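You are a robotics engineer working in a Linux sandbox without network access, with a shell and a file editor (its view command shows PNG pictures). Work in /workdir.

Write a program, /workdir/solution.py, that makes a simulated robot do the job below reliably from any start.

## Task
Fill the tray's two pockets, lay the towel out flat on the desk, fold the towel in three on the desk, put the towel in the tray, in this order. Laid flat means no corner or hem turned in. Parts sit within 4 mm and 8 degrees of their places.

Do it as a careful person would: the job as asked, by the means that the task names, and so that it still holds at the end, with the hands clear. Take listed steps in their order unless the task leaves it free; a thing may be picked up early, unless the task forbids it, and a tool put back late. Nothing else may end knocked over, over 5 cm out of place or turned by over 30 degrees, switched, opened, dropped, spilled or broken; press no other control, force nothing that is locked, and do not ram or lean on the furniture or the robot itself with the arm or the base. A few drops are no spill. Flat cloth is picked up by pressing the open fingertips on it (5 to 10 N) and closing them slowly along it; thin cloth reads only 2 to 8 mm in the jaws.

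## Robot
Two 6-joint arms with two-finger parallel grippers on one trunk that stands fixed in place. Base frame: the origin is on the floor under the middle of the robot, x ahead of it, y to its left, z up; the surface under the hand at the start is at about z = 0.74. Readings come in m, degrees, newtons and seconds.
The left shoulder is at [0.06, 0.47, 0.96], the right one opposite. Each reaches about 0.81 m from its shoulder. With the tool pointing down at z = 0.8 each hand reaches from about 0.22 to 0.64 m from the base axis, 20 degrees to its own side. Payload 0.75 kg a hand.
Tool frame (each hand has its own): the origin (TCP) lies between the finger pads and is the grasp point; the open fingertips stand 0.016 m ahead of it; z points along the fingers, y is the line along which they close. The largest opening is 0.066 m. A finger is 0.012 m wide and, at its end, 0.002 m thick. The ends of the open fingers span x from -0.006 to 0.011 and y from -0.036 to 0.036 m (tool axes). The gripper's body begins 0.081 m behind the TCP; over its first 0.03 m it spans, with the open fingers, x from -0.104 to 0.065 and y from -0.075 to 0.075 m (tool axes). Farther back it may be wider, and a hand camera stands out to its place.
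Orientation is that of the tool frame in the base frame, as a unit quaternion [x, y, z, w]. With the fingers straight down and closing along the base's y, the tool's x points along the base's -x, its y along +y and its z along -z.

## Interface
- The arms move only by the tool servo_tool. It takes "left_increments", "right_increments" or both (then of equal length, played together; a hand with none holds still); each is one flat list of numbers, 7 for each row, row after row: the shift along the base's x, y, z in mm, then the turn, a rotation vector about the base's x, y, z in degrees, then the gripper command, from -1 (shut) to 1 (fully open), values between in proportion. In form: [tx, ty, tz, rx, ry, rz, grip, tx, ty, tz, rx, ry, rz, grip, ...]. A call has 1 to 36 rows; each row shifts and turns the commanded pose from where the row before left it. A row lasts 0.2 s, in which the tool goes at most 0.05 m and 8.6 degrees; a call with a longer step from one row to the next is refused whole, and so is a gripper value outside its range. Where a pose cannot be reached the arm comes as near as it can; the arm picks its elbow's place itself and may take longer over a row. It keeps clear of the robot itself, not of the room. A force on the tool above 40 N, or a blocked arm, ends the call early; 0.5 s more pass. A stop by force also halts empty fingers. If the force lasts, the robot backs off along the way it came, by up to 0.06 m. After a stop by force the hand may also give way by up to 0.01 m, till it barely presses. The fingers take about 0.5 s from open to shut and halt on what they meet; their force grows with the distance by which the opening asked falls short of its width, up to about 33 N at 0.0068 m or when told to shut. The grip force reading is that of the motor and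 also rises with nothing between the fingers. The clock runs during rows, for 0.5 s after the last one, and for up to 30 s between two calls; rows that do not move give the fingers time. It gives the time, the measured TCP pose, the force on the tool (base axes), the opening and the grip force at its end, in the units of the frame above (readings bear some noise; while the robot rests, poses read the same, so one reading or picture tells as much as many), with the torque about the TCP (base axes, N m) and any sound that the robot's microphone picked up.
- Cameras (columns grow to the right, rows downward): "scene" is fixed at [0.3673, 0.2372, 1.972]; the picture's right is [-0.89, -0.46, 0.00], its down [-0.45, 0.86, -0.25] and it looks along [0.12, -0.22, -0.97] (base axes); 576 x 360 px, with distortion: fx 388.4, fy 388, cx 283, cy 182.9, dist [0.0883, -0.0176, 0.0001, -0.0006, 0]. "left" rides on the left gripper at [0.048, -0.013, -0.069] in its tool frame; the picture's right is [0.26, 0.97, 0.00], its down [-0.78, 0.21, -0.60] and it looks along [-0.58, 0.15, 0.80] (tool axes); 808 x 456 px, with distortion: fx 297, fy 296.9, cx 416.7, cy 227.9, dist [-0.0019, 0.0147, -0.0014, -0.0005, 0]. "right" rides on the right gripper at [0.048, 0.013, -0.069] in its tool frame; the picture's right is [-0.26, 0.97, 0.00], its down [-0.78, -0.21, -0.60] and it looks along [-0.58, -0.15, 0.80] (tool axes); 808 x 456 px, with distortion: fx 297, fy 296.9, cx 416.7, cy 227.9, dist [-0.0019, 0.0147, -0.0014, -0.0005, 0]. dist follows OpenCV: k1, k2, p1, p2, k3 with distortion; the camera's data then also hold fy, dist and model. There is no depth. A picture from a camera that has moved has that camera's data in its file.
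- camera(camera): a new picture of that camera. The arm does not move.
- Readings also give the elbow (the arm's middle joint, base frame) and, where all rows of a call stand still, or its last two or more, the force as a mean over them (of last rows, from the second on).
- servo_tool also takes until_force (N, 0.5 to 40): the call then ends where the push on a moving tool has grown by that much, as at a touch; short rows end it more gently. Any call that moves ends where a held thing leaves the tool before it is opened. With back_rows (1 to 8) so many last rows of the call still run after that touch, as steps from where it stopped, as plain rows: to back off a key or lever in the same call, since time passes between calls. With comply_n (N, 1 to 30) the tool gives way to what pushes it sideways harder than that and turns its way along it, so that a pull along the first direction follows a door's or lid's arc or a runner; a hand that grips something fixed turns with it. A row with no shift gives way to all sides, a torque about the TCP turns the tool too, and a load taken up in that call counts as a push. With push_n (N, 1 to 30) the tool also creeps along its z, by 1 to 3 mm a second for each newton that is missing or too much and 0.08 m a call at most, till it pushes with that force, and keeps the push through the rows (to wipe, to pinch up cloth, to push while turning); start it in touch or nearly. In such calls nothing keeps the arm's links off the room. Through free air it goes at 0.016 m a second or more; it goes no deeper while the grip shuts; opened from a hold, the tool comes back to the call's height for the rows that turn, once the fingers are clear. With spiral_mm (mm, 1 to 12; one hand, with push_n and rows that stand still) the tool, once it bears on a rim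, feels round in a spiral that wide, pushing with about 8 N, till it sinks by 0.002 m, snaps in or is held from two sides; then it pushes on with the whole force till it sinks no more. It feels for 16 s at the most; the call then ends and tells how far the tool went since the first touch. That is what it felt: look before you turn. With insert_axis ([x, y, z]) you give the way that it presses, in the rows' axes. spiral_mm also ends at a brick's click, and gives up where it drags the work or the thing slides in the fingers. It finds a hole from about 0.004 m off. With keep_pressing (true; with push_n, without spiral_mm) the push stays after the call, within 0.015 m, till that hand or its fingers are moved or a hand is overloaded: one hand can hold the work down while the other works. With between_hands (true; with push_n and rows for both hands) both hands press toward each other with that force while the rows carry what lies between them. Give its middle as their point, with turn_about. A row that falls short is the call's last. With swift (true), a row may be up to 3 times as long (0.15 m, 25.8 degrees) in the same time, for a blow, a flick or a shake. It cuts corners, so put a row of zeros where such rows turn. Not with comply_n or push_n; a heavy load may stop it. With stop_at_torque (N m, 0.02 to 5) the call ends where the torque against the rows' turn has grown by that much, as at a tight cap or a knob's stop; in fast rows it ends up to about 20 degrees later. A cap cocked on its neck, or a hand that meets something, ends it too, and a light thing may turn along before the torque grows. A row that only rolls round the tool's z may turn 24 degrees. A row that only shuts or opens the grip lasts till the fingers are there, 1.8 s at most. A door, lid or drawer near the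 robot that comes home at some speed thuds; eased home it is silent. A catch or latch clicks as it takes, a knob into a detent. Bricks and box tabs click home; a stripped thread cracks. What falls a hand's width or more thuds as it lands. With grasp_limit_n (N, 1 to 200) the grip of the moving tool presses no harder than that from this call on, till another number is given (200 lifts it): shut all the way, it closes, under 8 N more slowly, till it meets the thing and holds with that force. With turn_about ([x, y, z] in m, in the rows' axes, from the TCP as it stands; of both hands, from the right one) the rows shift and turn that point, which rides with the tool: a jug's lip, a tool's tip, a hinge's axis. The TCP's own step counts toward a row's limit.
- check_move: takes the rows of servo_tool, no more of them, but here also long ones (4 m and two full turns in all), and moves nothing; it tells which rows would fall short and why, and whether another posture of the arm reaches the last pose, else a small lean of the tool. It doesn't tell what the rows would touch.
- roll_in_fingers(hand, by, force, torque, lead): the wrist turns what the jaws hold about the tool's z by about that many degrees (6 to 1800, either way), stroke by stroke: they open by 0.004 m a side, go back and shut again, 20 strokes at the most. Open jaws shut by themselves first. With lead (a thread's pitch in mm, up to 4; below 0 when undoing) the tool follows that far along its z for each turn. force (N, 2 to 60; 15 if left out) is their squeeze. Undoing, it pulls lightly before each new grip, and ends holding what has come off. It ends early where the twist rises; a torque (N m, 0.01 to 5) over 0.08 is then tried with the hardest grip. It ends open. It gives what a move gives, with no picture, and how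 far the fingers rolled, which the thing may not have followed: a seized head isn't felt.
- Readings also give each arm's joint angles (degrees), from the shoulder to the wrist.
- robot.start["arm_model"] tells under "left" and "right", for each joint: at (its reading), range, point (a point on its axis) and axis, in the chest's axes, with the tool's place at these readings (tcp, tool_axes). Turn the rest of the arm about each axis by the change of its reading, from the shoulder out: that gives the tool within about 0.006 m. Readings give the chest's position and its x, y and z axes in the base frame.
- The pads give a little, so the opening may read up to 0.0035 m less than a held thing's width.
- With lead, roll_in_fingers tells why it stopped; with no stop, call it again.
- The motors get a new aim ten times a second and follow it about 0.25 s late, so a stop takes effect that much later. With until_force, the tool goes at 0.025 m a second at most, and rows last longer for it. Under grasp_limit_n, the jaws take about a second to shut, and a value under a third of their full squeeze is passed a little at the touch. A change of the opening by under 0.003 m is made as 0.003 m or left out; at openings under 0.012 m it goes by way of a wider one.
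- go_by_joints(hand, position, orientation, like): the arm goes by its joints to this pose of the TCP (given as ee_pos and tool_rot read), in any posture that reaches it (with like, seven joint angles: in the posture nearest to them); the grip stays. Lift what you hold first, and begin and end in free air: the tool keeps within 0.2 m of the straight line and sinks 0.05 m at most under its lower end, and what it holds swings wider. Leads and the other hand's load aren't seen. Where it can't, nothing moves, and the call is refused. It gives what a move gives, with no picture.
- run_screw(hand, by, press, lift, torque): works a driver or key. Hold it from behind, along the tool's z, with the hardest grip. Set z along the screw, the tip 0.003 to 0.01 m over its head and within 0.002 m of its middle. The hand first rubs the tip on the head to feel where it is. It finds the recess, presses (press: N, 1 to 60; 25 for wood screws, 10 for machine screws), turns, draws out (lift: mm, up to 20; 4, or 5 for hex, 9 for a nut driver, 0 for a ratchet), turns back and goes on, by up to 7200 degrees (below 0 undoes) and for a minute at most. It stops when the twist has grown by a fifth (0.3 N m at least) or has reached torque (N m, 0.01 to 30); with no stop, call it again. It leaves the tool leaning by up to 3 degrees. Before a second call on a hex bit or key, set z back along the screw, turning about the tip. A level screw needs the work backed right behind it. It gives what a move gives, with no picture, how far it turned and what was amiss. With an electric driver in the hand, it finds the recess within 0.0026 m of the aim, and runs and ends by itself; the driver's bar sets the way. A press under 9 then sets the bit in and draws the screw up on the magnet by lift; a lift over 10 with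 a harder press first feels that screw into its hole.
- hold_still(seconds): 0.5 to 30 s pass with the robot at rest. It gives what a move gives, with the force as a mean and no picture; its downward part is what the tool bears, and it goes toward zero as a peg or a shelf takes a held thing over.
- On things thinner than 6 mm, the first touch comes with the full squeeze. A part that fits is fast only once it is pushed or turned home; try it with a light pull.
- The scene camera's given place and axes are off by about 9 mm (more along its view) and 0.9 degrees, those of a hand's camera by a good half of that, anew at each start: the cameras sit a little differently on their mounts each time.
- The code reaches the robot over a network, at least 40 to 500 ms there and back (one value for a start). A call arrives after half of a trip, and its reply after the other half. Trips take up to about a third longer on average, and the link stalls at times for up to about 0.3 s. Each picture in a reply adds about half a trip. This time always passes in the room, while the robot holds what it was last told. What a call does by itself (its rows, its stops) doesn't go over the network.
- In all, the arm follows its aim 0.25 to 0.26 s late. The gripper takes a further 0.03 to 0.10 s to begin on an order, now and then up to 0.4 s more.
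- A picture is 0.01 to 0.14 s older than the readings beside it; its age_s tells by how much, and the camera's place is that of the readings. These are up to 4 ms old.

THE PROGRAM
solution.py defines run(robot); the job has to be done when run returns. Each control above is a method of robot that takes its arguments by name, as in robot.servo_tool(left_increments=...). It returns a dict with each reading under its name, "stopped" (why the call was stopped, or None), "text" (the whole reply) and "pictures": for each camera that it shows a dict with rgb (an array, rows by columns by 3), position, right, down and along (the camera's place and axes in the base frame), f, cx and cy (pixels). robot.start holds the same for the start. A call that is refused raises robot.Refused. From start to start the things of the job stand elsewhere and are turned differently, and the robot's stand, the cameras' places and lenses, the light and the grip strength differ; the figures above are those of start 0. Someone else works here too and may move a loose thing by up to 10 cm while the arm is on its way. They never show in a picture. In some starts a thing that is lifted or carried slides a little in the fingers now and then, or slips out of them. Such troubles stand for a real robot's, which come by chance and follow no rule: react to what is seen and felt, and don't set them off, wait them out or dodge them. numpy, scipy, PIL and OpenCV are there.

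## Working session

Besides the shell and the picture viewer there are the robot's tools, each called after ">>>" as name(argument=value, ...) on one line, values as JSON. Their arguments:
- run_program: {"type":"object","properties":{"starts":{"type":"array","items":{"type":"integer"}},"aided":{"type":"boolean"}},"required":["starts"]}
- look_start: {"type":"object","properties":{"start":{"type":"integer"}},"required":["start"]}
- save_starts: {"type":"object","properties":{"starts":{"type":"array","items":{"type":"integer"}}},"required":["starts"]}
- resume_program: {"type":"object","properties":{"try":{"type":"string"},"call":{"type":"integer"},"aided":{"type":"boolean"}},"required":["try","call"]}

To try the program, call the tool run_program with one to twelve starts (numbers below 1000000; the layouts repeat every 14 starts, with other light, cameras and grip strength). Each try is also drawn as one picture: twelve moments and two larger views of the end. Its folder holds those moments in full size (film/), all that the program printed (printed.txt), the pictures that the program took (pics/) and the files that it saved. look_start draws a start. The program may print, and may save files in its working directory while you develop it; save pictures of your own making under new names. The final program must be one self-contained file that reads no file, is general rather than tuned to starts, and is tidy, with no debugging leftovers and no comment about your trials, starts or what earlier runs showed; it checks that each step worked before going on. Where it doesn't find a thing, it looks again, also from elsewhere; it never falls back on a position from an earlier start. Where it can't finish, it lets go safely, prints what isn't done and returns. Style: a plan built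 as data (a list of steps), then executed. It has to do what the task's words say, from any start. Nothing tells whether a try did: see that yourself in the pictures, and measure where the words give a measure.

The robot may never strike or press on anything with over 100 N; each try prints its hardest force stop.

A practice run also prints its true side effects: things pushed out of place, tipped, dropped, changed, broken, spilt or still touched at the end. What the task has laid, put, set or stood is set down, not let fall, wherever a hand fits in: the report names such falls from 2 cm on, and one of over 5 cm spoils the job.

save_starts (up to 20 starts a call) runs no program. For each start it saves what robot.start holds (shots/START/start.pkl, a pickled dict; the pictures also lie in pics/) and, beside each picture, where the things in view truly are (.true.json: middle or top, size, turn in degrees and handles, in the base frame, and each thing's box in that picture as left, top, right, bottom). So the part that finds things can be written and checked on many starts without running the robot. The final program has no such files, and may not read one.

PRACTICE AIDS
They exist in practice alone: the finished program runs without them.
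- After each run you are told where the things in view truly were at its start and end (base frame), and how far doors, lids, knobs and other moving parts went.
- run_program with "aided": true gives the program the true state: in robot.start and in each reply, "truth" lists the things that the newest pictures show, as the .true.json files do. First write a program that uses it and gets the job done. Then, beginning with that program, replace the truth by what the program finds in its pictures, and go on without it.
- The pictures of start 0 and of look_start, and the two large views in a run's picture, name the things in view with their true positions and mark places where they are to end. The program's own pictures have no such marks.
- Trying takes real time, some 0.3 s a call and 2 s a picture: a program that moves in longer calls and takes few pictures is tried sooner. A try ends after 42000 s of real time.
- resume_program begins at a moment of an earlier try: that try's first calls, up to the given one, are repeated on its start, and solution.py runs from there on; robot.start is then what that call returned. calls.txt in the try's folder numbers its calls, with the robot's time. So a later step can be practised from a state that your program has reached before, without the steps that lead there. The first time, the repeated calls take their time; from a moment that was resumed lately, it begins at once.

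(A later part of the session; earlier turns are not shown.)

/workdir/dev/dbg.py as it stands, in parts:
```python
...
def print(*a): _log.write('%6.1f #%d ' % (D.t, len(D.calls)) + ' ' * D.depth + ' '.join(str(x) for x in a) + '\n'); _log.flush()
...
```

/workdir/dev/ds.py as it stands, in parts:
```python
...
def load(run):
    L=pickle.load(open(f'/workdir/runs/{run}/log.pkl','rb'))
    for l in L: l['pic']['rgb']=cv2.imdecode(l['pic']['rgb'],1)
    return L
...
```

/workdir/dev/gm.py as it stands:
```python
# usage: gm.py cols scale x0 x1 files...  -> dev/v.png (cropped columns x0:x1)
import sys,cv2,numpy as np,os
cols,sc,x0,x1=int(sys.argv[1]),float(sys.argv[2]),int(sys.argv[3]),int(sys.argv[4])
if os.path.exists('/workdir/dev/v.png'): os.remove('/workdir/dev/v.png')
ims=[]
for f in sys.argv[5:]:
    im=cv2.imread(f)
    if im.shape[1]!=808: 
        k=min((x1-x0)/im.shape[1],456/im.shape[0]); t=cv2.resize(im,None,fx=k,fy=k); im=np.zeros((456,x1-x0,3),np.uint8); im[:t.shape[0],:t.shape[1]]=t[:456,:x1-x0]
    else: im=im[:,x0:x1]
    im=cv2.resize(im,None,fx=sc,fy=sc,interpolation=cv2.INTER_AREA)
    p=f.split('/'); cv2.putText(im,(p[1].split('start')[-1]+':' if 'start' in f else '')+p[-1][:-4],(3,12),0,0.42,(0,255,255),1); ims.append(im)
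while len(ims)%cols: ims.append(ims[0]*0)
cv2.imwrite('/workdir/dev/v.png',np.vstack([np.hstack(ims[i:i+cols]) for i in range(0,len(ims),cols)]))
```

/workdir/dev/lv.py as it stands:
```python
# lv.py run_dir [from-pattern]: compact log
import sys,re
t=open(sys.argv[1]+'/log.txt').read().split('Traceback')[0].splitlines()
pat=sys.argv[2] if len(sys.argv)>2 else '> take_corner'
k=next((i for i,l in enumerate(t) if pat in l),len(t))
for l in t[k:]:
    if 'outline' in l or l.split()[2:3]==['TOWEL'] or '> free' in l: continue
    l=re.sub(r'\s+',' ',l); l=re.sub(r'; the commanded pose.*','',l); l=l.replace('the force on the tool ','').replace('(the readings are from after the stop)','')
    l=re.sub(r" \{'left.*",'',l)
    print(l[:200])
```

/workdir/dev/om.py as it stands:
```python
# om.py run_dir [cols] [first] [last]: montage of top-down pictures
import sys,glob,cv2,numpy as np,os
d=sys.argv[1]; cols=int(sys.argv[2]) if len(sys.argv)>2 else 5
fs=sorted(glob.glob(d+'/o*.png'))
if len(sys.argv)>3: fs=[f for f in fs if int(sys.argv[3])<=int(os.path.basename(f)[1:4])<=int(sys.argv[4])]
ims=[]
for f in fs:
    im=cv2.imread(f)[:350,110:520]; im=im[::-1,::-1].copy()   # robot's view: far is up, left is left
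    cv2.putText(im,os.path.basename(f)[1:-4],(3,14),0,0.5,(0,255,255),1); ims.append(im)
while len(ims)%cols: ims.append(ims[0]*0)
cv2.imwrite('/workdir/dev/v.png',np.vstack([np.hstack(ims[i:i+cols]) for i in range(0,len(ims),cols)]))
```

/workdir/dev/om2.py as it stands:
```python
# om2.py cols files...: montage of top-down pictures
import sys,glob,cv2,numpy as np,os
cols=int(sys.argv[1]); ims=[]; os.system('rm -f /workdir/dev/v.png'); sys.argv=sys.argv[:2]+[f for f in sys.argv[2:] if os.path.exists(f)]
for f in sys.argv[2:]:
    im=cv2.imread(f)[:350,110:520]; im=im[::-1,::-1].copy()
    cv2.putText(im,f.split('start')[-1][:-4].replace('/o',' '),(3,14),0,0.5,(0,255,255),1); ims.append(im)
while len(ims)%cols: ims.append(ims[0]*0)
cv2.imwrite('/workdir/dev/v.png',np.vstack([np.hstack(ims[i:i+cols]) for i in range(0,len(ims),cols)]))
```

View /workdir/dev/v.png

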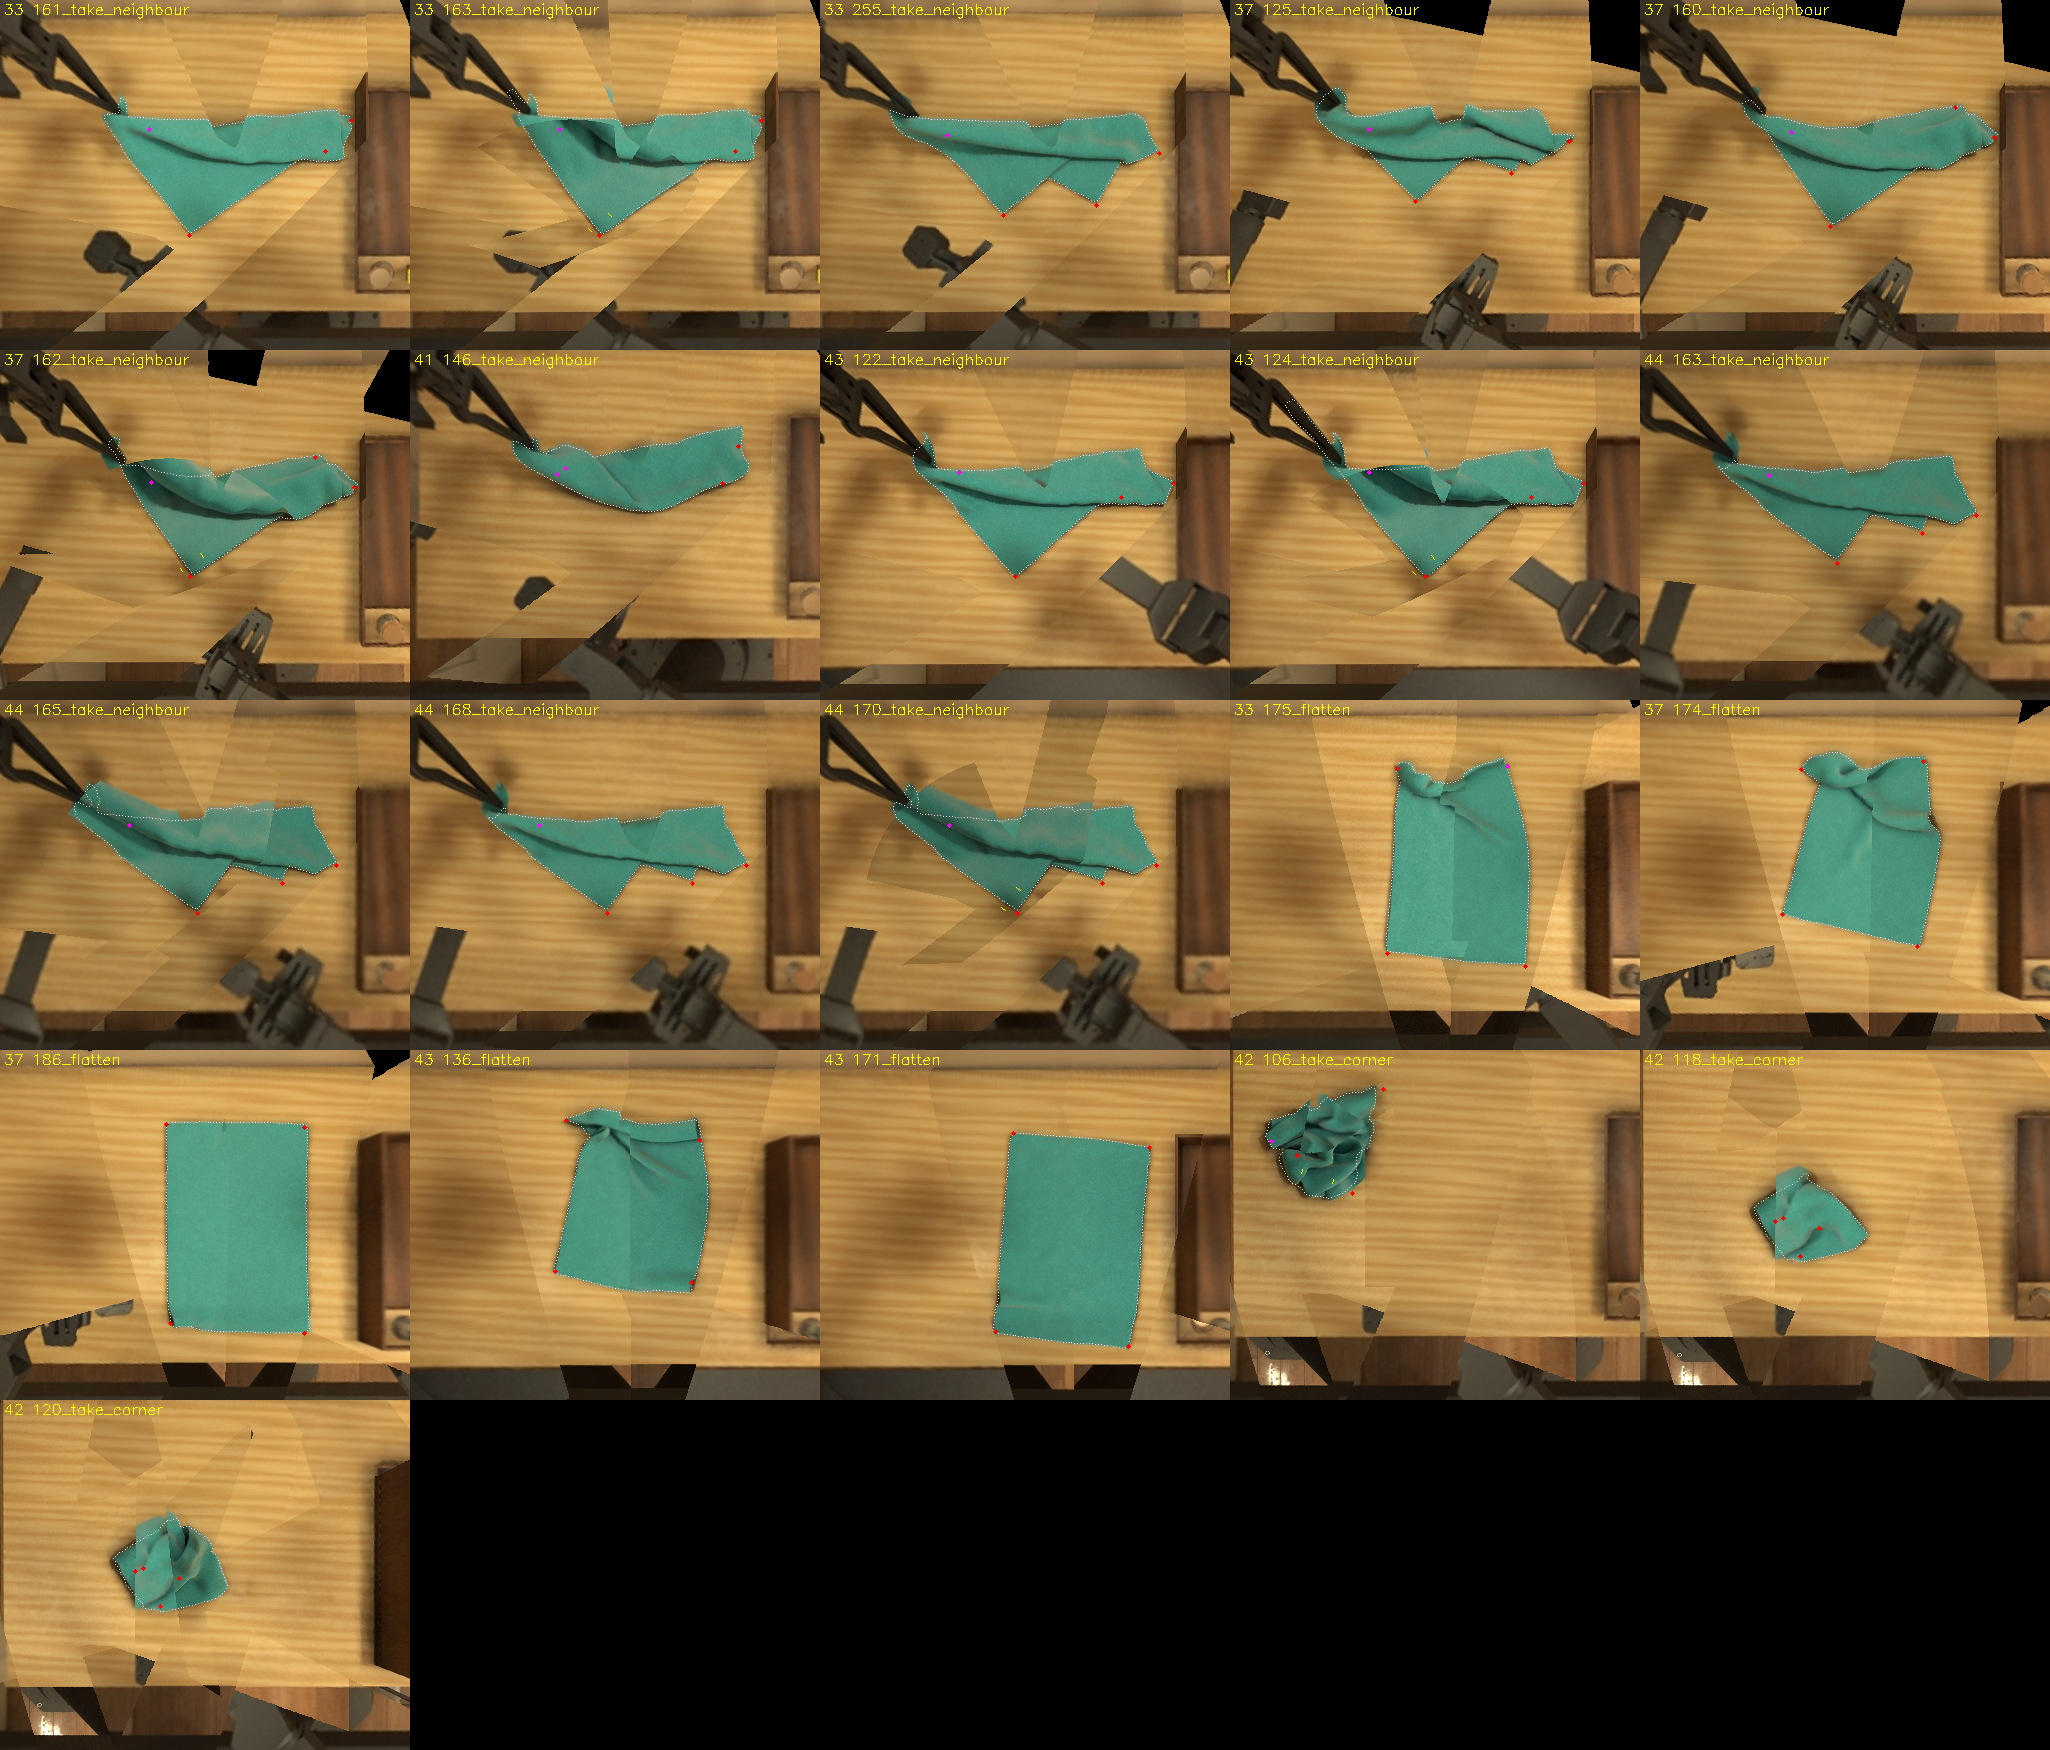

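```bash
cd /workdir
for s in 34 39; do echo == $s; python3 dev/lv.py runs/014_start$s '> survey' | head -32 | cut -c1-190; done; echo == 35;  python3 dev/lv.py runs/014_start35 '> insert  soap' | head -24 | cut -c1-190;  grep -n "STOPPED" runs/014_start35/log.txt | cut -c1-150 | head -3
```

```text
== 34
 0.0 #0 > survey 
 25.7 #17 < survey = None tray [ 0.444 -0.324 0.003] desk [ 0.2 0.795 -0.473 0.516] TRUE ([0.445, -0.335, 0.757], -90.0) 
 25.7 #17 > bring jar
 25.7 #17 > find jar
 29.4 #21 < sight jar left = P([372.6 351.1 773.5] tilt 0.0 yaw 0.0 sup 0.93) TRUE [374. 338. 773.] tilt 0 yaw -149.0 [0.6s]
 34.0 #22 > pick left jar
 36.0 #24 < sight jar left = P([314.6 365.7 773.5] tilt 0.0 yaw 0.0 sup 0.59) TRUE [318. 352. 774.] tilt 0 yaw -149.0 [2.3s]
 40.4 #26 < sight jar left = P([309.4 366.5 773.5] tilt 0.0 yaw 0.0 sup 0.95) TRUE [313. 353. 774.] tilt 0 yaw -148.0 [0.8s]
 43.4 #27 STOPPED stopped in row 5 (left hand): passed its limit at 40 N 
 43.4 #27 Could not bring the jar to the right hand: stopped in row 5 (left hand): passed its limit at 40 N 
 46.2 #29 > bring jar
 46.2 #29 > pick left jar
 47.9 #31 < sight jar left = P([309.4 366.3 773.5] tilt 0.0 yaw 0.0 sup 0.95) TRUE [313. 353. 774.] tilt 0 yaw -148.0 [0.7s]
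 50.7 #32 STOPPED stopped in row 5 (left hand): passed its limit at 43 N 
 50.7 #32 Could not bring the jar to the right hand: stopped in row 5 (left hand): passed its limit at 43 N 
 53.6 #34 > bring jar
 53.6 #34 > pick left jar
 55.2 #36 < sight jar left = P([309.3 366.4 773.5] tilt 0.0 yaw 0.0 sup 0.95) TRUE [313. 353. 774.] tilt 0 yaw -148.0 [0.7s]
 58.1 #37 STOPPED stopped in row 5 (left hand): passed its limit at 40 N 
 58.1 #37 Could not bring the jar to the right hand: stopped in row 5 (left hand): passed its limit at 40 N 
 61.0 #39 > bring jar
 61.0 #39 > pick left jar
 62.6 #41 < sight jar left = P([309.3 366.3 773.5] tilt 0.0 yaw 0.0 sup 0.95) TRUE [313. 353. 774.] tilt 0 yaw -148.0 [0.8s]
 65.5 #42 STOPPED stopped in row 5 (left hand): passed its limit at 56 N 
 65.5 #42 Could not bring the jar to the right hand: stopped in row 5 (left hand): passed its limit at 56 N 
 68.4 #44 > bring jar
 68.4 #44 > pick left jar
 70.0 #46 < sight jar left = P([309.6 366.4 773.5] tilt 0.0 yaw 0.0 sup 0.95) TRUE [313. 353. 774.] tilt 0 yaw -148.0 [0.7s]
 72.9 #47 STOPPED stopped in row 5 (left hand): passed its limit at 45 N 
 72.9 #47 Could not bring the jar to the right hand: stopped in row 5 (left hand): passed its limit at 45 N 
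 75.8 #49 > bring jar
 75.8 #49 > pick left jar
== 39
 0.0 #0 > survey 
 24.1 #17 < survey = None tray [ 0.437 -0.342 0.025] desk [ 0.176 0.789 -0.492 0.498] TRUE ([0.445, -0.335, 0.757], -90.0) 
 24.1 #17 > bring jar
 24.1 #17 > find jar
 27.4 #21 < sight jar left = P([175.8 100. 761. ] tilt 90.0 yaw -90.2 sup 0.63) TRUE [365. 293. 773.] tilt 0 yaw -128.0 [1.8s]
 31.9 #22 > pick right jar
 31.9 #22 Could not bring the jar to the right hand: the jar is out of the right hand's reach.
 34.1 #24 > bring jar
 34.1 #24 > pick right jar
 34.1 #24 Could not bring the jar to the right hand: the jar is out of the right hand's reach.
 36.2 #26 > bring jar
 36.2 #26 > pick right jar
 36.2 #26 Could not bring the jar to the right hand: the jar is out of the right hand's reach.
 38.3 #28 > bring jar
 38.3 #28 > pick right jar
 38.3 #28 Could not bring the jar to the right hand: the jar is out of the right hand's reach.
 40.5 #30 > bring jar
 40.5 #30 > pick right jar
 40.5 #30 Could not bring the jar to the right hand: the jar is out of the right hand's reach.
 42.6 #32 > bring jar
 42.6 #32 > pick right jar
 42.6 #32 Could not bring the jar to the right hand: the jar is out of the right hand's reach.
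 44.7 #34 Not done: bring the jar to the right hand; set the jar into its pocket; bring the soap to the right hand; set the soap into its pocket; take a corner of the towel; take the opposit
== 35
 131.6 #67 > insert soap
 136.4 #68 > pick right soap
 140.4 #70 < sight soap right = P([300.9 -6.4 765. ] tilt 0.0 yaw 62.7 sup 0.99) TRUE [304. -6. 765.] tilt 0 yaw -117.0 [1.1s]
 145.3 #72 settle 1 [-0.3 0.3 -0.7] [-0.3 0. 0. ]
 149.2 #74 < pick = P([ 3.6 0. 16.3] tilt 0.0 yaw -180.0 sup 0.00) 
 151.9 #76 < regard_grip soap P([ 3.6 0. 16.3] tilt 0.0 yaw -180.0 sup 0.00) = (P([ 5.5 1.1 15.5] tilt 0.8 yaw 179.8 sup 0.00), right) room P([ 287. -178.7 789. ] tilt 2.4 yaw 90.1 sup 0.00)
 157.3 #79 < regard_grip soap P([ 5.5 1.1 15.5] tilt 0.8 yaw 179.8 sup 0.00) = (P([ 8.5 1.8 13.8] tilt 0.5 yaw 180.0 sup 0.00), right) room P([ 286.3 -371.8 825.6] tilt 0.8 yaw 90.0 sup 0.00
 157.3 #79 < refit_tray right (soap, P([ 285.2 -373.1 825.3] tilt 0.7 yaw 90.2 sup 0.00)) = True tray [ 0.391 -0.335 0.058] desk [ 0.16 0.743 -0.484 0.509] TRUE ([0.395, -0.335, 0.757], -90.
 161.7 #82 < regard_grip soap P([ 8.5 1.8 13.8] tilt 0.5 yaw 180.0 sup 0.00) = (P([ 9.2 2.1 13.2] tilt 1.7 yaw -179.7 sup 0.00), right) room P([ 227.8 -374.7 796.5] tilt 1.1 yaw 89.6 sup 0.0
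 168.3 #86 settle 4 [0.1 1.2 0.7] [-0.2 0.2 0. ]
 170.1 #87 STOPPED stopped in row 4 (right hand): passed its limit at 41 N 
 170.1 #87 Could not set the soap into its pocket: stopped in row 4 (right hand): passed its limit at 41 N 
 175.1 #90 > bring soap
 175.1 #90 > find soap
 179.2 #94 < sight soap left = None TRUE [ 235. -372. 780.] tilt 19 yaw -90.0 pocket off [1. 1.] [1.1s]
 179.2 #94 < sight soap right = P([ 227.2 -372.7 773.5] tilt 0.8 yaw 90.1 sup 0.81) TRUE [ 235. -372. 780.] tilt 19 yaw -90.0 pocket off [1. 1.] [1.1s]
 188.1 #95 > pick right soap
 190.3 #97 < sight soap right = P([ 230.4 -375.3 782.1] tilt 12.7 yaw 89.8 sup 0.96) TRUE [ 235. -372. 780.] tilt 19 yaw -90.0 pocket off [1. 1.] [1.2s]
 194.0 #99 < sight soap right = P([ 231.4 -372.8 780.2] tilt 15.3 yaw 90.0 sup 0.99) TRUE [ 235. -372. 780.] tilt 19 yaw -90.0 pocket off [1. 1.] [0.9s]
 197.4 #100 settle 0 [-1. -0.2 0.8] [-0.4 0.2 -0.2]
 201.3 #102 < pick = P([-3.6 0. 25.1] tilt 15.5 yaw 180.0 sup 0.00) 
 201.3 #102 > set_down right soap P([-3.6 0. 25.1] tilt 15.5 yaw 180.0 sup 0.00) [0.3 0. ] 62.949 0.000
 213.8 #106 > insert soap
 213.8 #106 > pick right soap
41: 170.1 #87  STOPPED stopped in row 4 (right hand): the force on the tool passed its limit at 41 N (the readings are from after the stop); the comma
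65: 246.9 #126  STOPPED stopped in row 4 (right hand): the force on the tool passed its limit at 41 N (the readings are from after the stop); the comm
90: 335.3 #168  STOPPED stopped in row 4 (right hand): the force on the tool passed its limit at 41 N (the readings are from after the stop); the commException ignored on flushing sys.stdout:
BrokenPipeError: [Errno 32] Broken pipe
```

```bash
cd /workdir && cat dev/src/c_parts_sight.py | sed -n 1,189p; python3 dev/gm.py 2 0.9 0 808 runs/014_start34/pics/026_left.png runs/014_start34/pics/031_left.png runs/014_start39/pics/019_left.png runs/014_start35/pics/082_right.png
```

```text
# ---------------------------------------------------------------- seeing the parts

def ramp(values, zero, one):
    return np.clip((values - zero) / (one - zero), -1, 1)


def channels(view, blur=0.8):
    return np.moveaxis(cv2.GaussianBlur(view.rgb, (0, 0), blur), -1, 0)


def towel_evidence(view):
    """From -1 to 1 for each pixel: how surely it shows the teal towel. The robot's dark grey tells nothing."""
    red, green, blue = channels(view, 0.5)
    teal = (green + blue - 1.7 * red) / (red + green + blue + 40)
    return np.clip((teal - 0.04) / 0.12, 0, 1) + np.clip((teal + 0.04) / 0.12, -1, 0) * (red > 50)


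def soap_evidence(view, model):
    red, green, blue = channels(view)
    return [ramp((green - blue) / (red + green + blue + 30), 0.235, 0.285)]


def jar_evidence(view, model):
    """The evidence for the jar's body and that for its lid, whose copper is told from the desk's wood alone."""
    red, green, blue = channels(view, 1.0)
    total = red + green + blue + 20
    grey = np.minimum(ramp(blue / total, 0.218, 0.235), ramp(red, 45, 60))
    copper = np.minimum(ramp((2 * green - red - 1.36 * blue) / total, -0.047, -0.059), ramp(red, 45, 60))
    rows, columns = np.mgrid[:red.shape[0]:4, :red.shape[1]:4]
    floor, rim, platform = (view.camera.ground(np.c_[columns.ravel(), rows.ravel()] + 1.5, z)
                            for z in (DESK_Z, RIM_Z, PLATFORM_Z))
    tray = model.over_tray(floor, 0.004) | model.over_tray(rim, 0.004)
    desk = model.on_desk(floor) & (platform[:, 0] > PLATFORM_END + 0.005) & ~tray
    tray, desk = (cv2.resize(mask.reshape(rows.shape).astype(np.float32), red.shape[::-1]) > 0.5 for mask in (tray, desk))
    either = np.maximum(grey, copper)
    body = np.select([desk, tray], [np.maximum(grey, 0.8 * copper), grey], np.minimum(either, 0))
    lid = np.select([desk, tray], [either, np.maximum(grey, 0) * ramp(red, 215, 235)], np.minimum(either, 0))
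    towel, soap = cv2.dilate(towel_evidence(view), np.ones((5, 5))) > 0.5, soap_evidence(view, model)[0] > 0
    return [np.select([towel, soap], [-1, -0.2], layer) for layer in (body, lid)]


def rings(*profile):
    return np.array([(*(radius * toward(angle)), z) for radius, z in profile for angle in range(0, 360, 12)])


def rounded_box(half, radius):
    ball = unit(np.mgrid[:3, :3, :3].reshape(3, -1).T[1:])
    signs = 2 * np.mgrid[:2, :2, :2].reshape(3, -1).T - 1
    return (signs[:, None] * (half - radius + radius * ball)).reshape(-1, 3)


@dataclass(eq=False)
class Part:
    """A convex part whose own z is up when it stands as it should.

    Its layers are the points of the whole and of a cap on it; evidence gives a picture for each.
    """
    name: str
    half: np.ndarray
    layers: list
    is_round: bool
    pocket: np.ndarray
    evidence: callable

    def stances(self):
        """The ways in which it can rest on a level."""
        return [np.eye(3), turn(0, 90, 0)] + ([] if self.is_round else [turn(90, 0, 0)])


JAR_LID = rings((0.021, 0.0215), (0.021, 0.0325), (0.02, 0.0335))
JAR = Part('jar', vec(0.021, 0.021, 0.0335), [np.r_[rings((0.018, -0.0335), (0.0205, -0.031)), JAR_LID], JAR_LID],
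           True, ROUND_POCKET, jar_evidence)
SOAP = Part('soap', vec(0.035, 0.014, 0.025), [rounded_box(vec(0.035, 0.014, 0.025), 0.003)],
            False, SLOT, soap_evidence)


@dataclass
class Placing:
    """Where a part is, and what share of its outline's area the picture bears out."""
    point: np.ndarray
    axes: np.ndarray
    support: float = 0.0

    @property
    def tilt(self):
        return np.degrees(np.arccos(min(abs(self.axes[2, 2]), 1)))

    def corners(self, part, layer=0):
        return self.point + part.layers[layer] @ self.axes.T


class Sighting:
    """Fits a part's outline to what one picture shows of it."""

    def __init__(self, part, view, model):
        self.part, self.view, self.model = part, view, model
        self.layers = [(layer * (1 - view.hidden)).astype(np.float32) for layer in part.evidence(view, model)]
        self.row_sums = [np.cumsum(gain, 1, dtype=float) - gain / 2 for gain in np.diff(self.layers, axis=0, prepend=0)]

    def outline(self, placing, layer=0):
        corners = placing.corners(self.part, layer)
        if norm(self.model.to_tray(placing.point) - self.part.pocket) < 0.012:
            corners[:, 2] = np.maximum(corners[:, 2], POCKET_EDGE_Z - 0.002)
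        return cv2.convexHull(self.view.camera.project(corners).clip(-2000, 3000).astype(np.float32))[:, 0]

    def mask(self, placing, margin=0, layer=0):
        outline = np.round(self.outline(placing, layer)).astype(np.int32)
        mask = cv2.fillConvexPoly(np.zeros_like(self.view.hidden), outline, 1)
        return cv2.dilate(mask, cv2.getStructuringElement(cv2.MORPH_ELLIPSE, (2 * margin + 1,) * 2))

    def score(self, placing):
        """The sum of the evidence inside the outlines, taken along their borders."""
        total = 0.0
        for layer, sums in enumerate(self.row_sums):
            loop = self.outline(placing, layer)
            loop = np.r_[loop, loop[:1]]
            length = np.r_[0, np.cumsum(norm(np.diff(loop, axis=0)))]
            x, y = (np.interp(np.linspace(0, length[-1], 241), length, values) for values in loop.T)
            x = np.clip(x, 0, sums.shape[1] - 1)
            total += ndimage.map_coordinates(sums, [(y[1:] + y[:-1]) / 2, (x[1:] + x[:-1]) / 2], order=1) @ np.diff(y)
        return total

    def refine(self, placing, shifts, turns):
        """The best placing near a given one; shifts and turns are the freedoms, each as long as it is unsure."""
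        freedoms = np.array([(*s, 0, 0, 0) for s in shifts] + [(0, 0, 0, *t) for t in turns])
        area = max(cv2.contourArea(self.outline(placing)), 1.0)

        def moved(amounts):
            change = amounts @ freedoms
            return Placing(placing.point + change[:3], turn(*change[3:]) @ placing.axes)

        amounts = np.zeros(len(freedoms))
        for size in (0.7, 0.15):
            simplex = amounts + size * np.r_[np.zeros((1, len(amounts))), np.eye(len(amounts))]
            amounts = optimize.minimize(lambda a: 0.002 * a @ a - self.score(moved(a)) / area, amounts, method='Nelder-Mead',
                                        options=dict(initial_simplex=simplex, xatol=0.01, fatol=1e-4, maxfev=300)).x
        best = moved(amounts)
        inside, near = self.mask(best) > 0, self.mask(best, int(0.2 * area ** 0.5) + 1) > 0
        evidence = np.where(self.mask(best, 0, -1) > 0, self.layers[-1], self.layers[0])
        borne = np.sum(evidence[inside] > 0.2)
        against = np.sum(evidence[inside] < -0.2) + np.sum(evidence[near & ~inside] > 0.2)
        best.support = borne / max(borne + against, 0.55 * area)
        return best

    def resting(self, level=DESK_Z):
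        """The part as it rests on a level anywhere in view, or None."""
        share = np.mean([sample(self.layers[0], self.view.camera.project(ROOM.points(level + z)))
                         for z in (0.012, 0.03)], 0)
        share = ndimage.gaussian_filter(share, 0.009 / ROOM.cell)
        found = []
        for _ in range(2):
            xy = ROOM.xy.reshape(-1, 2)[share.argmax()]
            if share.max() < 0:
                break
            share[norm(ROOM.xy - xy) < 0.05] = -1
            for number, stance in enumerate(self.part.stances()):
                height = np.abs(stance[2]) @ self.part.half
                turns = [] if self.part.is_round and not number else [(0, 0, 30)]
                for yaw in range(0, 360 if self.part.is_round else 180, 60) if turns else (0,):
                    start = Placing(vec(*xy, level + height), turn(0, 0, yaw) @ stance)
                    placing = self.refine(start, 0.015 * np.eye(3)[:2], turns)
                    found.append((placing.support - 0.06 * bool(number), len(found), placing))
            if max(found)[0] > 0.8:
                break
        return max(found)[2] if found and max(found)[0] > 0.55 else None

    def held(self, expected):
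        """The part between the jaws, where it can only have slid along them or pivoted about them."""
        x, y, z = self.view.tool[1].T
        return self.refine(expected, (0.005 * x, 0.0006 * y, 0.005 * z), (0.6 * x, 5 * y) + ((0.6 * z,) * (not self.part.is_round)))

    def seated(self):
        """The part as it sits in or on its pocket."""
        axes = turn(0, 0, self.model.tray[2] + 90)
        expected = Placing(vec(*self.model.from_tray(self.part.pocket), TRAY_FLOOR_Z + self.part.half[2]), axes)
        return self.refine(expected, np.diag([0.002, 0.002, 0.006]), (3 * axes[:, 0], 6 * axes[:, 1]))

    def in_tray(self):
        """The part in its pocket or, failing that, however it has come to rest in or on the tray; or None."""
        seated = self.seated()
        if seated.support > 0.45:
            return seated
        found = [seated, self.resting(TRAY_FLOOR_Z), self.resting(BLOCK_Z)]
        found = [self.refine(placing, 0.005 * np.eye(3), 12 * np.eye(3)) for placing in found if placing is not None]
        best = max(found, key=lambda placing: placing.support)
        best = seated if seated.support > best.support - 0.1 else best
        return best if best.support > 0.3 else None[ WARN:0@0.031] global loadsave.cpp:275 findDecoder imread_('runs/014_start34/pics/026_left.png'): can't open/read file: check file path/integrity
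Traceback (most recent call last):
  File "/workdir/dev/gm.py", line 8, in <module>
    if im.shape[1]!=808:
       ^^^^^^^^
AttributeError: 'NoneType' object has no attribute 'shape'
```

View /workdir/dev/v.png

```text
The path /workdir/dev/v.png does not exist. Please provide a valid path.
```

```bash
cd /workdir && ls runs/014_start34/pics/*left.png | sed -n 7,10p; ls runs/014_start39/pics/*left.png | tail -2; ls runs/014_start35/pics/*right.png | sed -n 14,24p; cat dev/ds.py | head -60
```

```text
runs/014_start34/pics/022_left.png
runs/014_start34/pics/028_left.png
runs/014_start34/pics/030_left.png
runs/014_start34/pics/036_left.png
runs/014_start39/pics/018_left.png
runs/014_start39/pics/022_left.png
runs/014_start35/pics/091_right.png
runs/014_start35/pics/099_right.png
runs/014_start35/pics/102_right.png
runs/014_start35/pics/106_right.png
runs/014_start35/pics/119_right.png
runs/014_start35/pics/123_right.png
runs/014_start35/pics/126_right.png
runs/014_start35/pics/137_right.png
runs/014_start35/pics/139_right.png
runs/014_start35/pics/146_right.png
runs/014_start35/pics/149_right.png
import pickle, cv2, numpy as np, os
def load(run):
    L=pickle.load(open(f'/workdir/runs/{run}/log.pkl','rb'))
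    for l in L: l['pic']['rgb']=cv2.imdecode(l['pic']['rgb'],1)
    return L
def sheet(ims,cols,sc=1.0,labels=None,out='/workdir/dev/v.png'):
    ims=[cv2.resize(np.ascontiguousarray(i[...,::-1]),None,fx=sc,fy=sc,interpolation=cv2.INTER_AREA if sc<1 else cv2.INTER_CUBIC) for i in ims]
    H=max(i.shape[0] for i in ims);W=max(i.shape[1] for i in ims)
    ims=[cv2.copyMakeBorder(i,0,H-i.shape[0],0,W-i.shape[1],cv2.BORDER_CONSTANT) for i in ims]
    if labels:
        for i,t in zip(ims,labels): cv2.putText(i,str(t),(3,12),0,.42,(0,255,255),1)
    while len(ims)%cols: ims.append(ims[0]*0)
    cv2.imwrite(out,np.vstack([np.hstack(ims[i:i+cols]) for i in range(0,len(ims),cols)]))
```

```bash
cd /workdir && python3 dev/gm.py 2 0.9 0 808 runs/014_start34/pics/030_left.png runs/014_start39/pics/022_left.png runs/014_start35/pics/091_right.png runs/014_start35/pics/099_right.png; python3 - <<'E'
import pickle,numpy as np
np.set_printoptions(precision=3,suppress=True,linewidth=200)
for run,ks in (('34',(26,)),('35',(85,86))):
    L=pickle.load(open(f'/workdir/runs/014_start{run}/log.pkl','rb'))
    for k in ks:
        n,kw,r=L['calls'][k]; h='left' if 'left_increments' in kw else 'right'
        print(run,k,np.array(kw[h+'_increments']).reshape(-1,7)); print({a:b for a,b in r.items() if a.startswith(h) and 'turn' not in a})
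E
grep -n "def fit_room" -A32 dev/src/b_model.py; grep -n "class Model" -A75 dev/src/b_model.py
```

```text
34 26 [[ -5.459   0.62    4.085  -0.185  -0.392  -0.765   1.   ]
 [ -1.422   1.182 -17.356   0.481   0.74    0.135   1.   ]
 [  0.152   0.518 -13.001   0.143  -0.055   0.125   1.   ]
 [  0.158   0.534 -13.      0.148  -0.057   0.116   1.   ]
 [  0.163   0.547 -12.998   0.152  -0.058   0.107   1.   ]]
{'left_ee_pos': [0.3151, 0.347, 0.8065], 'left_tool_rot': [0.161, 0.987, -0.025, 0.012], 'left_ft_force': [-1.3, -0.2, 5.1], 'left_wrist_torque': [0.32, -0.09, 0.09], 'left_gripper_width': 0.0659, 'left_gripper_force': 0.0, 'left_joint angles': [24.1, 7.9, 0.0, 136.2, 4.2, 34.0, 2.0], 'left_elbow': [0.1521, 0.429, 1.2489]}
35 85 [[ 0.775 -2.618  0.879  0.044 -0.119  0.442 -1.   ]
 [ 0.     0.     0.     0.     0.     0.    -1.   ]]
{'right_ee_pos': [0.2348, -0.363, 0.8085], 'right_tool_rot': [-0.705, 0.709, -0.015, -0.008], 'right_ft_force': [0.3, 1.1, -4.8], 'right_wrist_torque': [0.07, -0.04, -0.16], 'right_gripper_width': 0.0274, 'right_gripper_force': 32.3, 'right_joint angles': [33.2, -2.3, 0.0, 150.2, -3.4, 32.7, -53.6], 'right_elbow': [0.0999, -0.4441, 1.2621]}
35 86 [[-4.37  -3.728 -7.741 -0.635  1.211  0.104 -1.   ]
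 [ 0.005 -0.082 -2.923 -0.017 -0.018 -0.146 -1.   ]
 [-0.056  0.004 -2.926  0.008  0.    -0.123 -1.   ]
 [-0.061  0.011 -2.927  0.01   0.007  0.006 -1.   ]]
{'right_ee_pos': [0.2352, -0.3636, 0.8046], 'right_tool_rot': [-0.705, 0.709, -0.015, -0.005], 'right_ft_force': [1.2, 0.9, -1.0], 'right_wrist_torque': [0.16, -0.09, 0.02], 'right_gripper_width': 0.0274, 'right_gripper_force': 32.3, 'right_joint angles': [33.0, -1.5, 0.0, 150.6, -3.4, 31.3, -53.8], 'right_elbow': [0.1028, -0.442, 1.261]}
222:    def fit_room(self, view, covered=0):
223-        return self.fit(view, self.room_edges(view.camera.place), np.exp(wood_lightness(view.rgb)),
224-                        lambda: view.hidden | covered)
225-
226-    def fit(self, view, edges, image, blocked):
227-        """Matches known edges in a picture and refines the whole state; False if they do not fit."""
228-        edges = edges[view.camera.shows(self.pixels(view, edges, self.state), 4)]
229-        if len(edges) < 20:
230-            return False
231-        image = cv2.GaussianBlur(image, (0, 0), 0.7)
232-        free = np.concatenate([self.part[name] for name in (view.name, 'desk', 'tray', 'picture')])
233-        state, information = self.state.copy(), np.linalg.inv(self.cov)
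234-        for radius in (None, 6.0, 3.0, 2.0) if view.name in HANDS else (3.0, 2.0, 2.0):
235-            pixels = self.pixels(view, edges, state)
236-            normal = unit(self.pixels(view, edges, state, slice(4, 7)) - pixels)[:, ::-1] * vec(-1, 1)
237-            normal *= np.sign(np.sum((self.pixels(view, edges, state, slice(7, 10)) - pixels) * normal, 1))[:, None]
238-            slope = np.zeros((len(edges), len(state)))
239-            for k in free:
240-                step = np.eye(len(state))[k] * self.scale[k] * 1e-3
241-                slope[:, k] = np.sum((self.pixels(view, edges, state + step) - pixels) * normal, 1) / step[k]
242-            offsets = np.arange(-(radius or 70) - 2, (radius or 70) + 2.1, 0.5)
243-            contrast = step_response(image, pixels, normal, offsets, blocked())
244-            if radius is None:
245-                state += self.search(contrast, offsets, slope)
246-            else:
247-                found, shifts = strongest(contrast[:, 4:-4], offsets[4:-4])
248-                change = np.zeros(len(state))
249-                for _ in range(5):
250-                    misses = shifts - slope @ change
251-                    weights = 0.7 * found / (1 + (misses / (0.35 * radius)) ** 2)
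252-                    updated = information + slope.T @ (slope * weights[:, None])
253-                    change = np.linalg.solve(updated, slope.T @ (weights * shifts) - information @ (state - self.state))
254-                state += change
92:class Model:
93-    """Estimates the errors of arms and cameras and the places of desk and tray from edges in pictures.
94-
95-    An arm has six joint offsets, a shift, and a turn and a shift of its camera's mount. The
96-    last six numbers of the state are the small errors of one picture alone.
97-    """
98-    ARM = [0.6, 0.3, 0.3, 2.5, 2.5, 2.5] + [0.008] * 3 + [0.6] * 3 + [0.005] * 3
99-    SPREADS = {'left': ARM, 'right': ARM, 'scene': [0.7] * 3 + [0.007] * 3, 'desk': [0.015] * 4,
100-               'tray': [0.01, 0.01, 2.0], 'picture': [0.12] * 3 + [0.0004] * 3}
101-
102-    def __init__(self, start):
103-        ends = np.cumsum([len(s) for s in self.SPREADS.values()])
104-        self.part = {name: np.arange(end - len(s), end) for (name, s), end in zip(self.SPREADS.items(), ends)}
105-        self.scale = np.concatenate(list(self.SPREADS.values()))
106-        self.state = np.zeros(len(self.scale))
107-        self.cov = np.diag(self.scale ** 2)
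108-        self.gain = {}
109-        self.random = np.random.default_rng(0)
110-        self.mount = {}
111-        for hand in HANDS:
112-            camera, axes = Camera.of(start['pictures'][hand]), quaternion_axes(start[hand + '_tool_rot'])
113-            self.mount[hand] = (axes.T @ (camera.place - start[hand + '_ee_pos']), axes.T @ camera.axes)
114-
115-    @property
116-    def desk(self):
117-        """Near x, far x, right y and left y of the desk's top."""
118-        return self.state[self.part['desk']]
119-
120-    @property
121-    def tray(self):
122-        """The x, y and yaw of the tray's middle."""
123-        return self.state[self.part['tray']]
124-
125-    def from_tray(self, xy):
126-        return self.tray[:2] + np.asarray(xy) @ turn(0, 0, self.tray[2])[:2, :2].T
127-
128-    def to_tray(self, xy):
129-        return (np.asarray(xy)[..., :2] - self.tray[:2]) @ turn(0, 0, self.tray[2])[:2, :2]
130-
131-    def on_desk(self, xy, margin=0.0):
132-        xy = np.asarray(xy)[..., :2]
133-        return np.all((xy > self.desk[[0, 2]] + margin) & (xy < self.desk[[1, 3]] - margin), axis=-1)
134-
135-    def over_tray(self, xy, margin=0.0):
136-        return np.all(np.abs(self.to_tray(xy)) < TRAY_HALF + margin, axis=-1)
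137-
138-    def assume(self, name, values):
139-        """Takes a fresh rough estimate of one part and forgets what was known of it."""
140-        index = self.part[name]
141-        self.state[index] = values
142-        self.cov[index, :] = self.cov[:, index] = 0
143-        self.cov[index, index] = self.scale[index] ** 2
144-
145-    def tool(self, hand, joints, state=None):
146-        """Where the tool truly is when the joints read so."""
147-        errors = (self.state if state is None else state)[self.part[hand]]
148-        point, axes = forward(hand, joints + errors[:6])
149-        return point + errors[6:9], axes
150-
151-    def joints(self, hand, pose):
152-        """What the joints read when the tool truly has this pose."""
153-        errors = self.state[self.part[hand]]
154-        return inverse(hand, pose[:3] - errors[6:9], axes_of(pose)) - errors[:6]
155-
156-    def view(self, name, picture, width):
157-        raw, joints = Camera.of(picture), None
158-        if name in HANDS:
159-            axes = raw.axes @ self.mount[name][1].T
160-            joints = inverse(name, raw.place - axes @ self.mount[name][0], axes)
161-        rgb = picture['rgb'].astype(np.float32)
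162-        view = View(name, rgb, raw, joints, width)
163-        self.locate(view, self.state)
164-        if name not in self.gain:
165-            colours, seen = from_above(view, Grid((0.3, -0.45), (0.7, 0.45), 0.01), DESK_Z)
166-            colours = colours[seen]
167-            warm = colours[colours[:, 0] > np.median(colours[:, 0])]
```

View /workdir/dev/v.png

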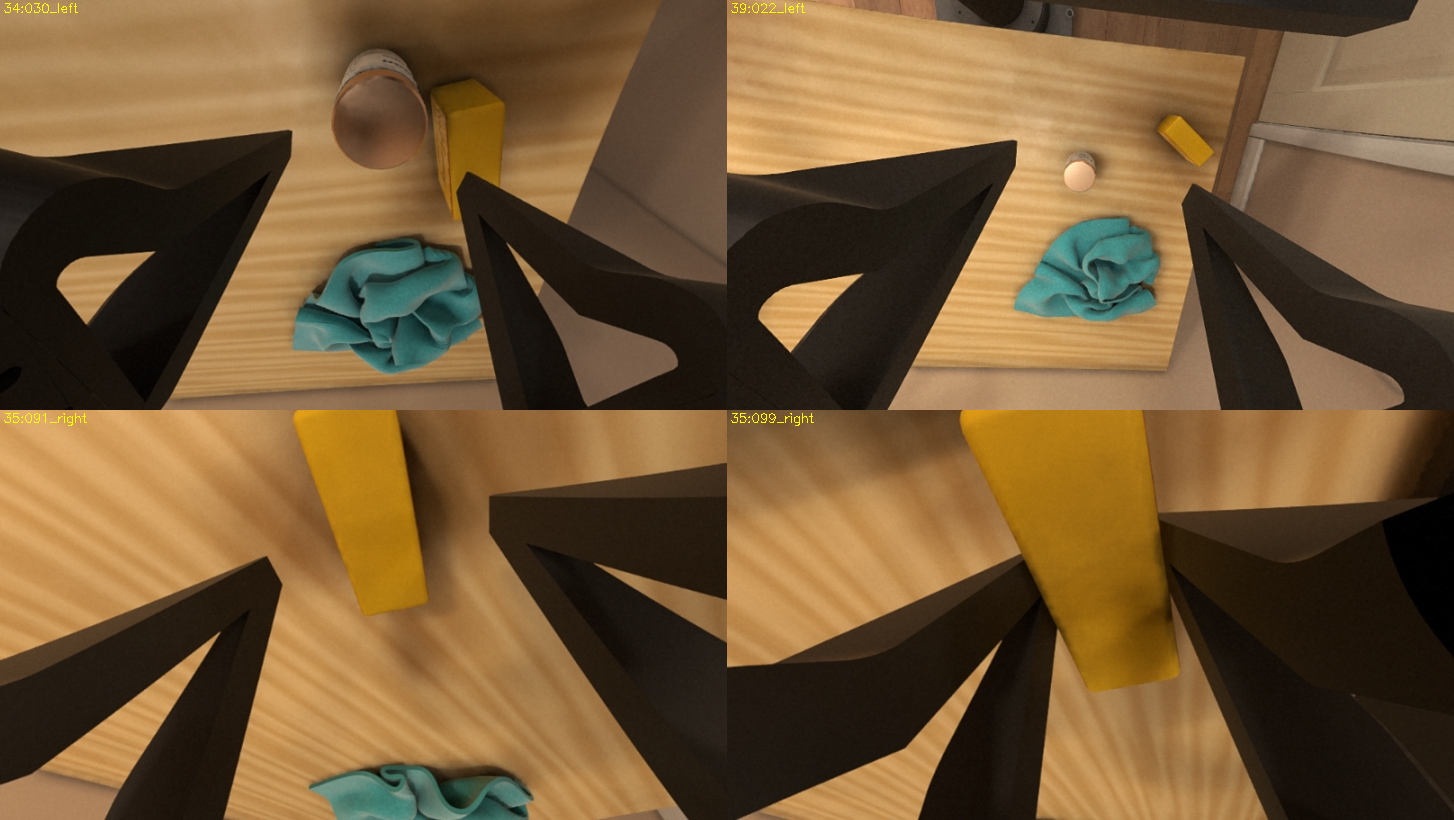

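```bash
cd /workdir && grep -h "regard_grip soap\|refit_tray right (soap" runs/014_start35/log.txt | sed 's/.*= (P(/ /; s/sup 0.00//g; s/.*= True//' | cut -c1-230; for s in 33 36 37 38 40 41 42 43 44; do echo $s; grep -h "regard_grip soap" runs/014_start$s/log.txt | sed 's/.*= (P(/ /; s/sup 0.00//g; s/room.*est/est/' | cut -c1-150 | tail -2; done; grep -n "def rough_desk" -A22 dev/src/b_model.py; for s in 33 34 35 36 37 38 39 40 41 42 43 44; do grep -h "< survey" runs/014_start$s/log.txt | cut -c25-140; done
```

```text
33
36
37
38
40
41
42
43
44
335:def rough_desk(view, ignored):
336-    """The bounds of the desk: on each side, the line along which the light wood ends most clearly."""
337-    rgb, seen = from_above(view, ROOM, DESK_Z)
338-    usable = ndimage.binary_erosion(seen, iterations=4) & ~ignored
339-    bounds = []
340-    for axis, values in enumerate((ROOM.xs, ROOM.ys)):
341-        rise = ndimage.gaussian_filter(wood_lightness(rgb), 1.5, order=(1 - axis, axis))
342-        middle = usable & (np.abs(ROOM.xy[..., 1 - axis] - (0.0, 0.5)[axis]) < (0.4, 0.22)[axis])
343-        profile = np.sum(np.clip(rise, -0.06, 0.06) * middle, 1 - axis) / (middle.sum(1 - axis) + 10)
344-        offset = values - values.mean()
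345-        bounds += [values[np.argmax(profile * (offset < -0.15))], values[np.argmin(profile * (offset > 0.15))]]
346-    return vec(*bounds)
ne tray [ 0.45  -0.335  0.026] desk [ 0.206  0.801 -0.236  0.507] TRUE ([0.445, -0.335, 0.757], -90.0) 
ne tray [ 0.444 -0.324  0.003] desk [ 0.2    0.795 -0.473  0.516] TRUE ([0.445, -0.335, 0.757], -90.0) 
ne tray [ 0.391 -0.335  0.074] desk [ 0.16   0.743 -0.484  0.509] TRUE ([0.395, -0.335, 0.757], -90.0) 
ne tray [ 0.394 -0.326  0.094] desk [ 0.152  0.744 -0.476  0.511] TRUE ([0.395, -0.335, 0.757], -90.0) 
ne tray [ 0.445 -0.34   0.043] desk [ 0.201  0.798 -0.49   0.504] TRUE ([0.445, -0.335, 0.757], -90.0) 
ne tray [ 0.445 -0.335  0.069] desk [ 0.2    0.795 -0.485  0.505] TRUE ([0.445, -0.335, 0.757], -90.0) 
ne tray [ 0.437 -0.342  0.025] desk [ 0.176  0.789 -0.492  0.498] TRUE ([0.445, -0.335, 0.757], -90.0) 
ne tray [ 0.448 -0.331  0.053] desk [ 0.204  0.8   -0.48   0.512] TRUE ([0.445, -0.335, 0.757], -90.0) 
ne tray [ 0.496 -0.374  0.056] desk [ 0.252  0.847 -0.274  0.467] TRUE ([0.495, -0.385, 0.757], -90.0) 
ne tray [ 0.498 -0.372  0.053] desk [ 0.254  0.85  -0.521  0.472] TRUE ([0.495, -0.385, 0.757], -90.0) 
ne tray [ 0.441 -0.334  0.032] desk [ 0.172  0.792 -0.483  0.507] TRUE ([0.445, -0.335, 0.757], -90.0) 
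ne tray [ 0.45  -0.333 -0.02 ] desk [ 0.205  0.8   -0.482  0.509] TRUE ([0.445, -0.335, 0.757], -90.0) 
```

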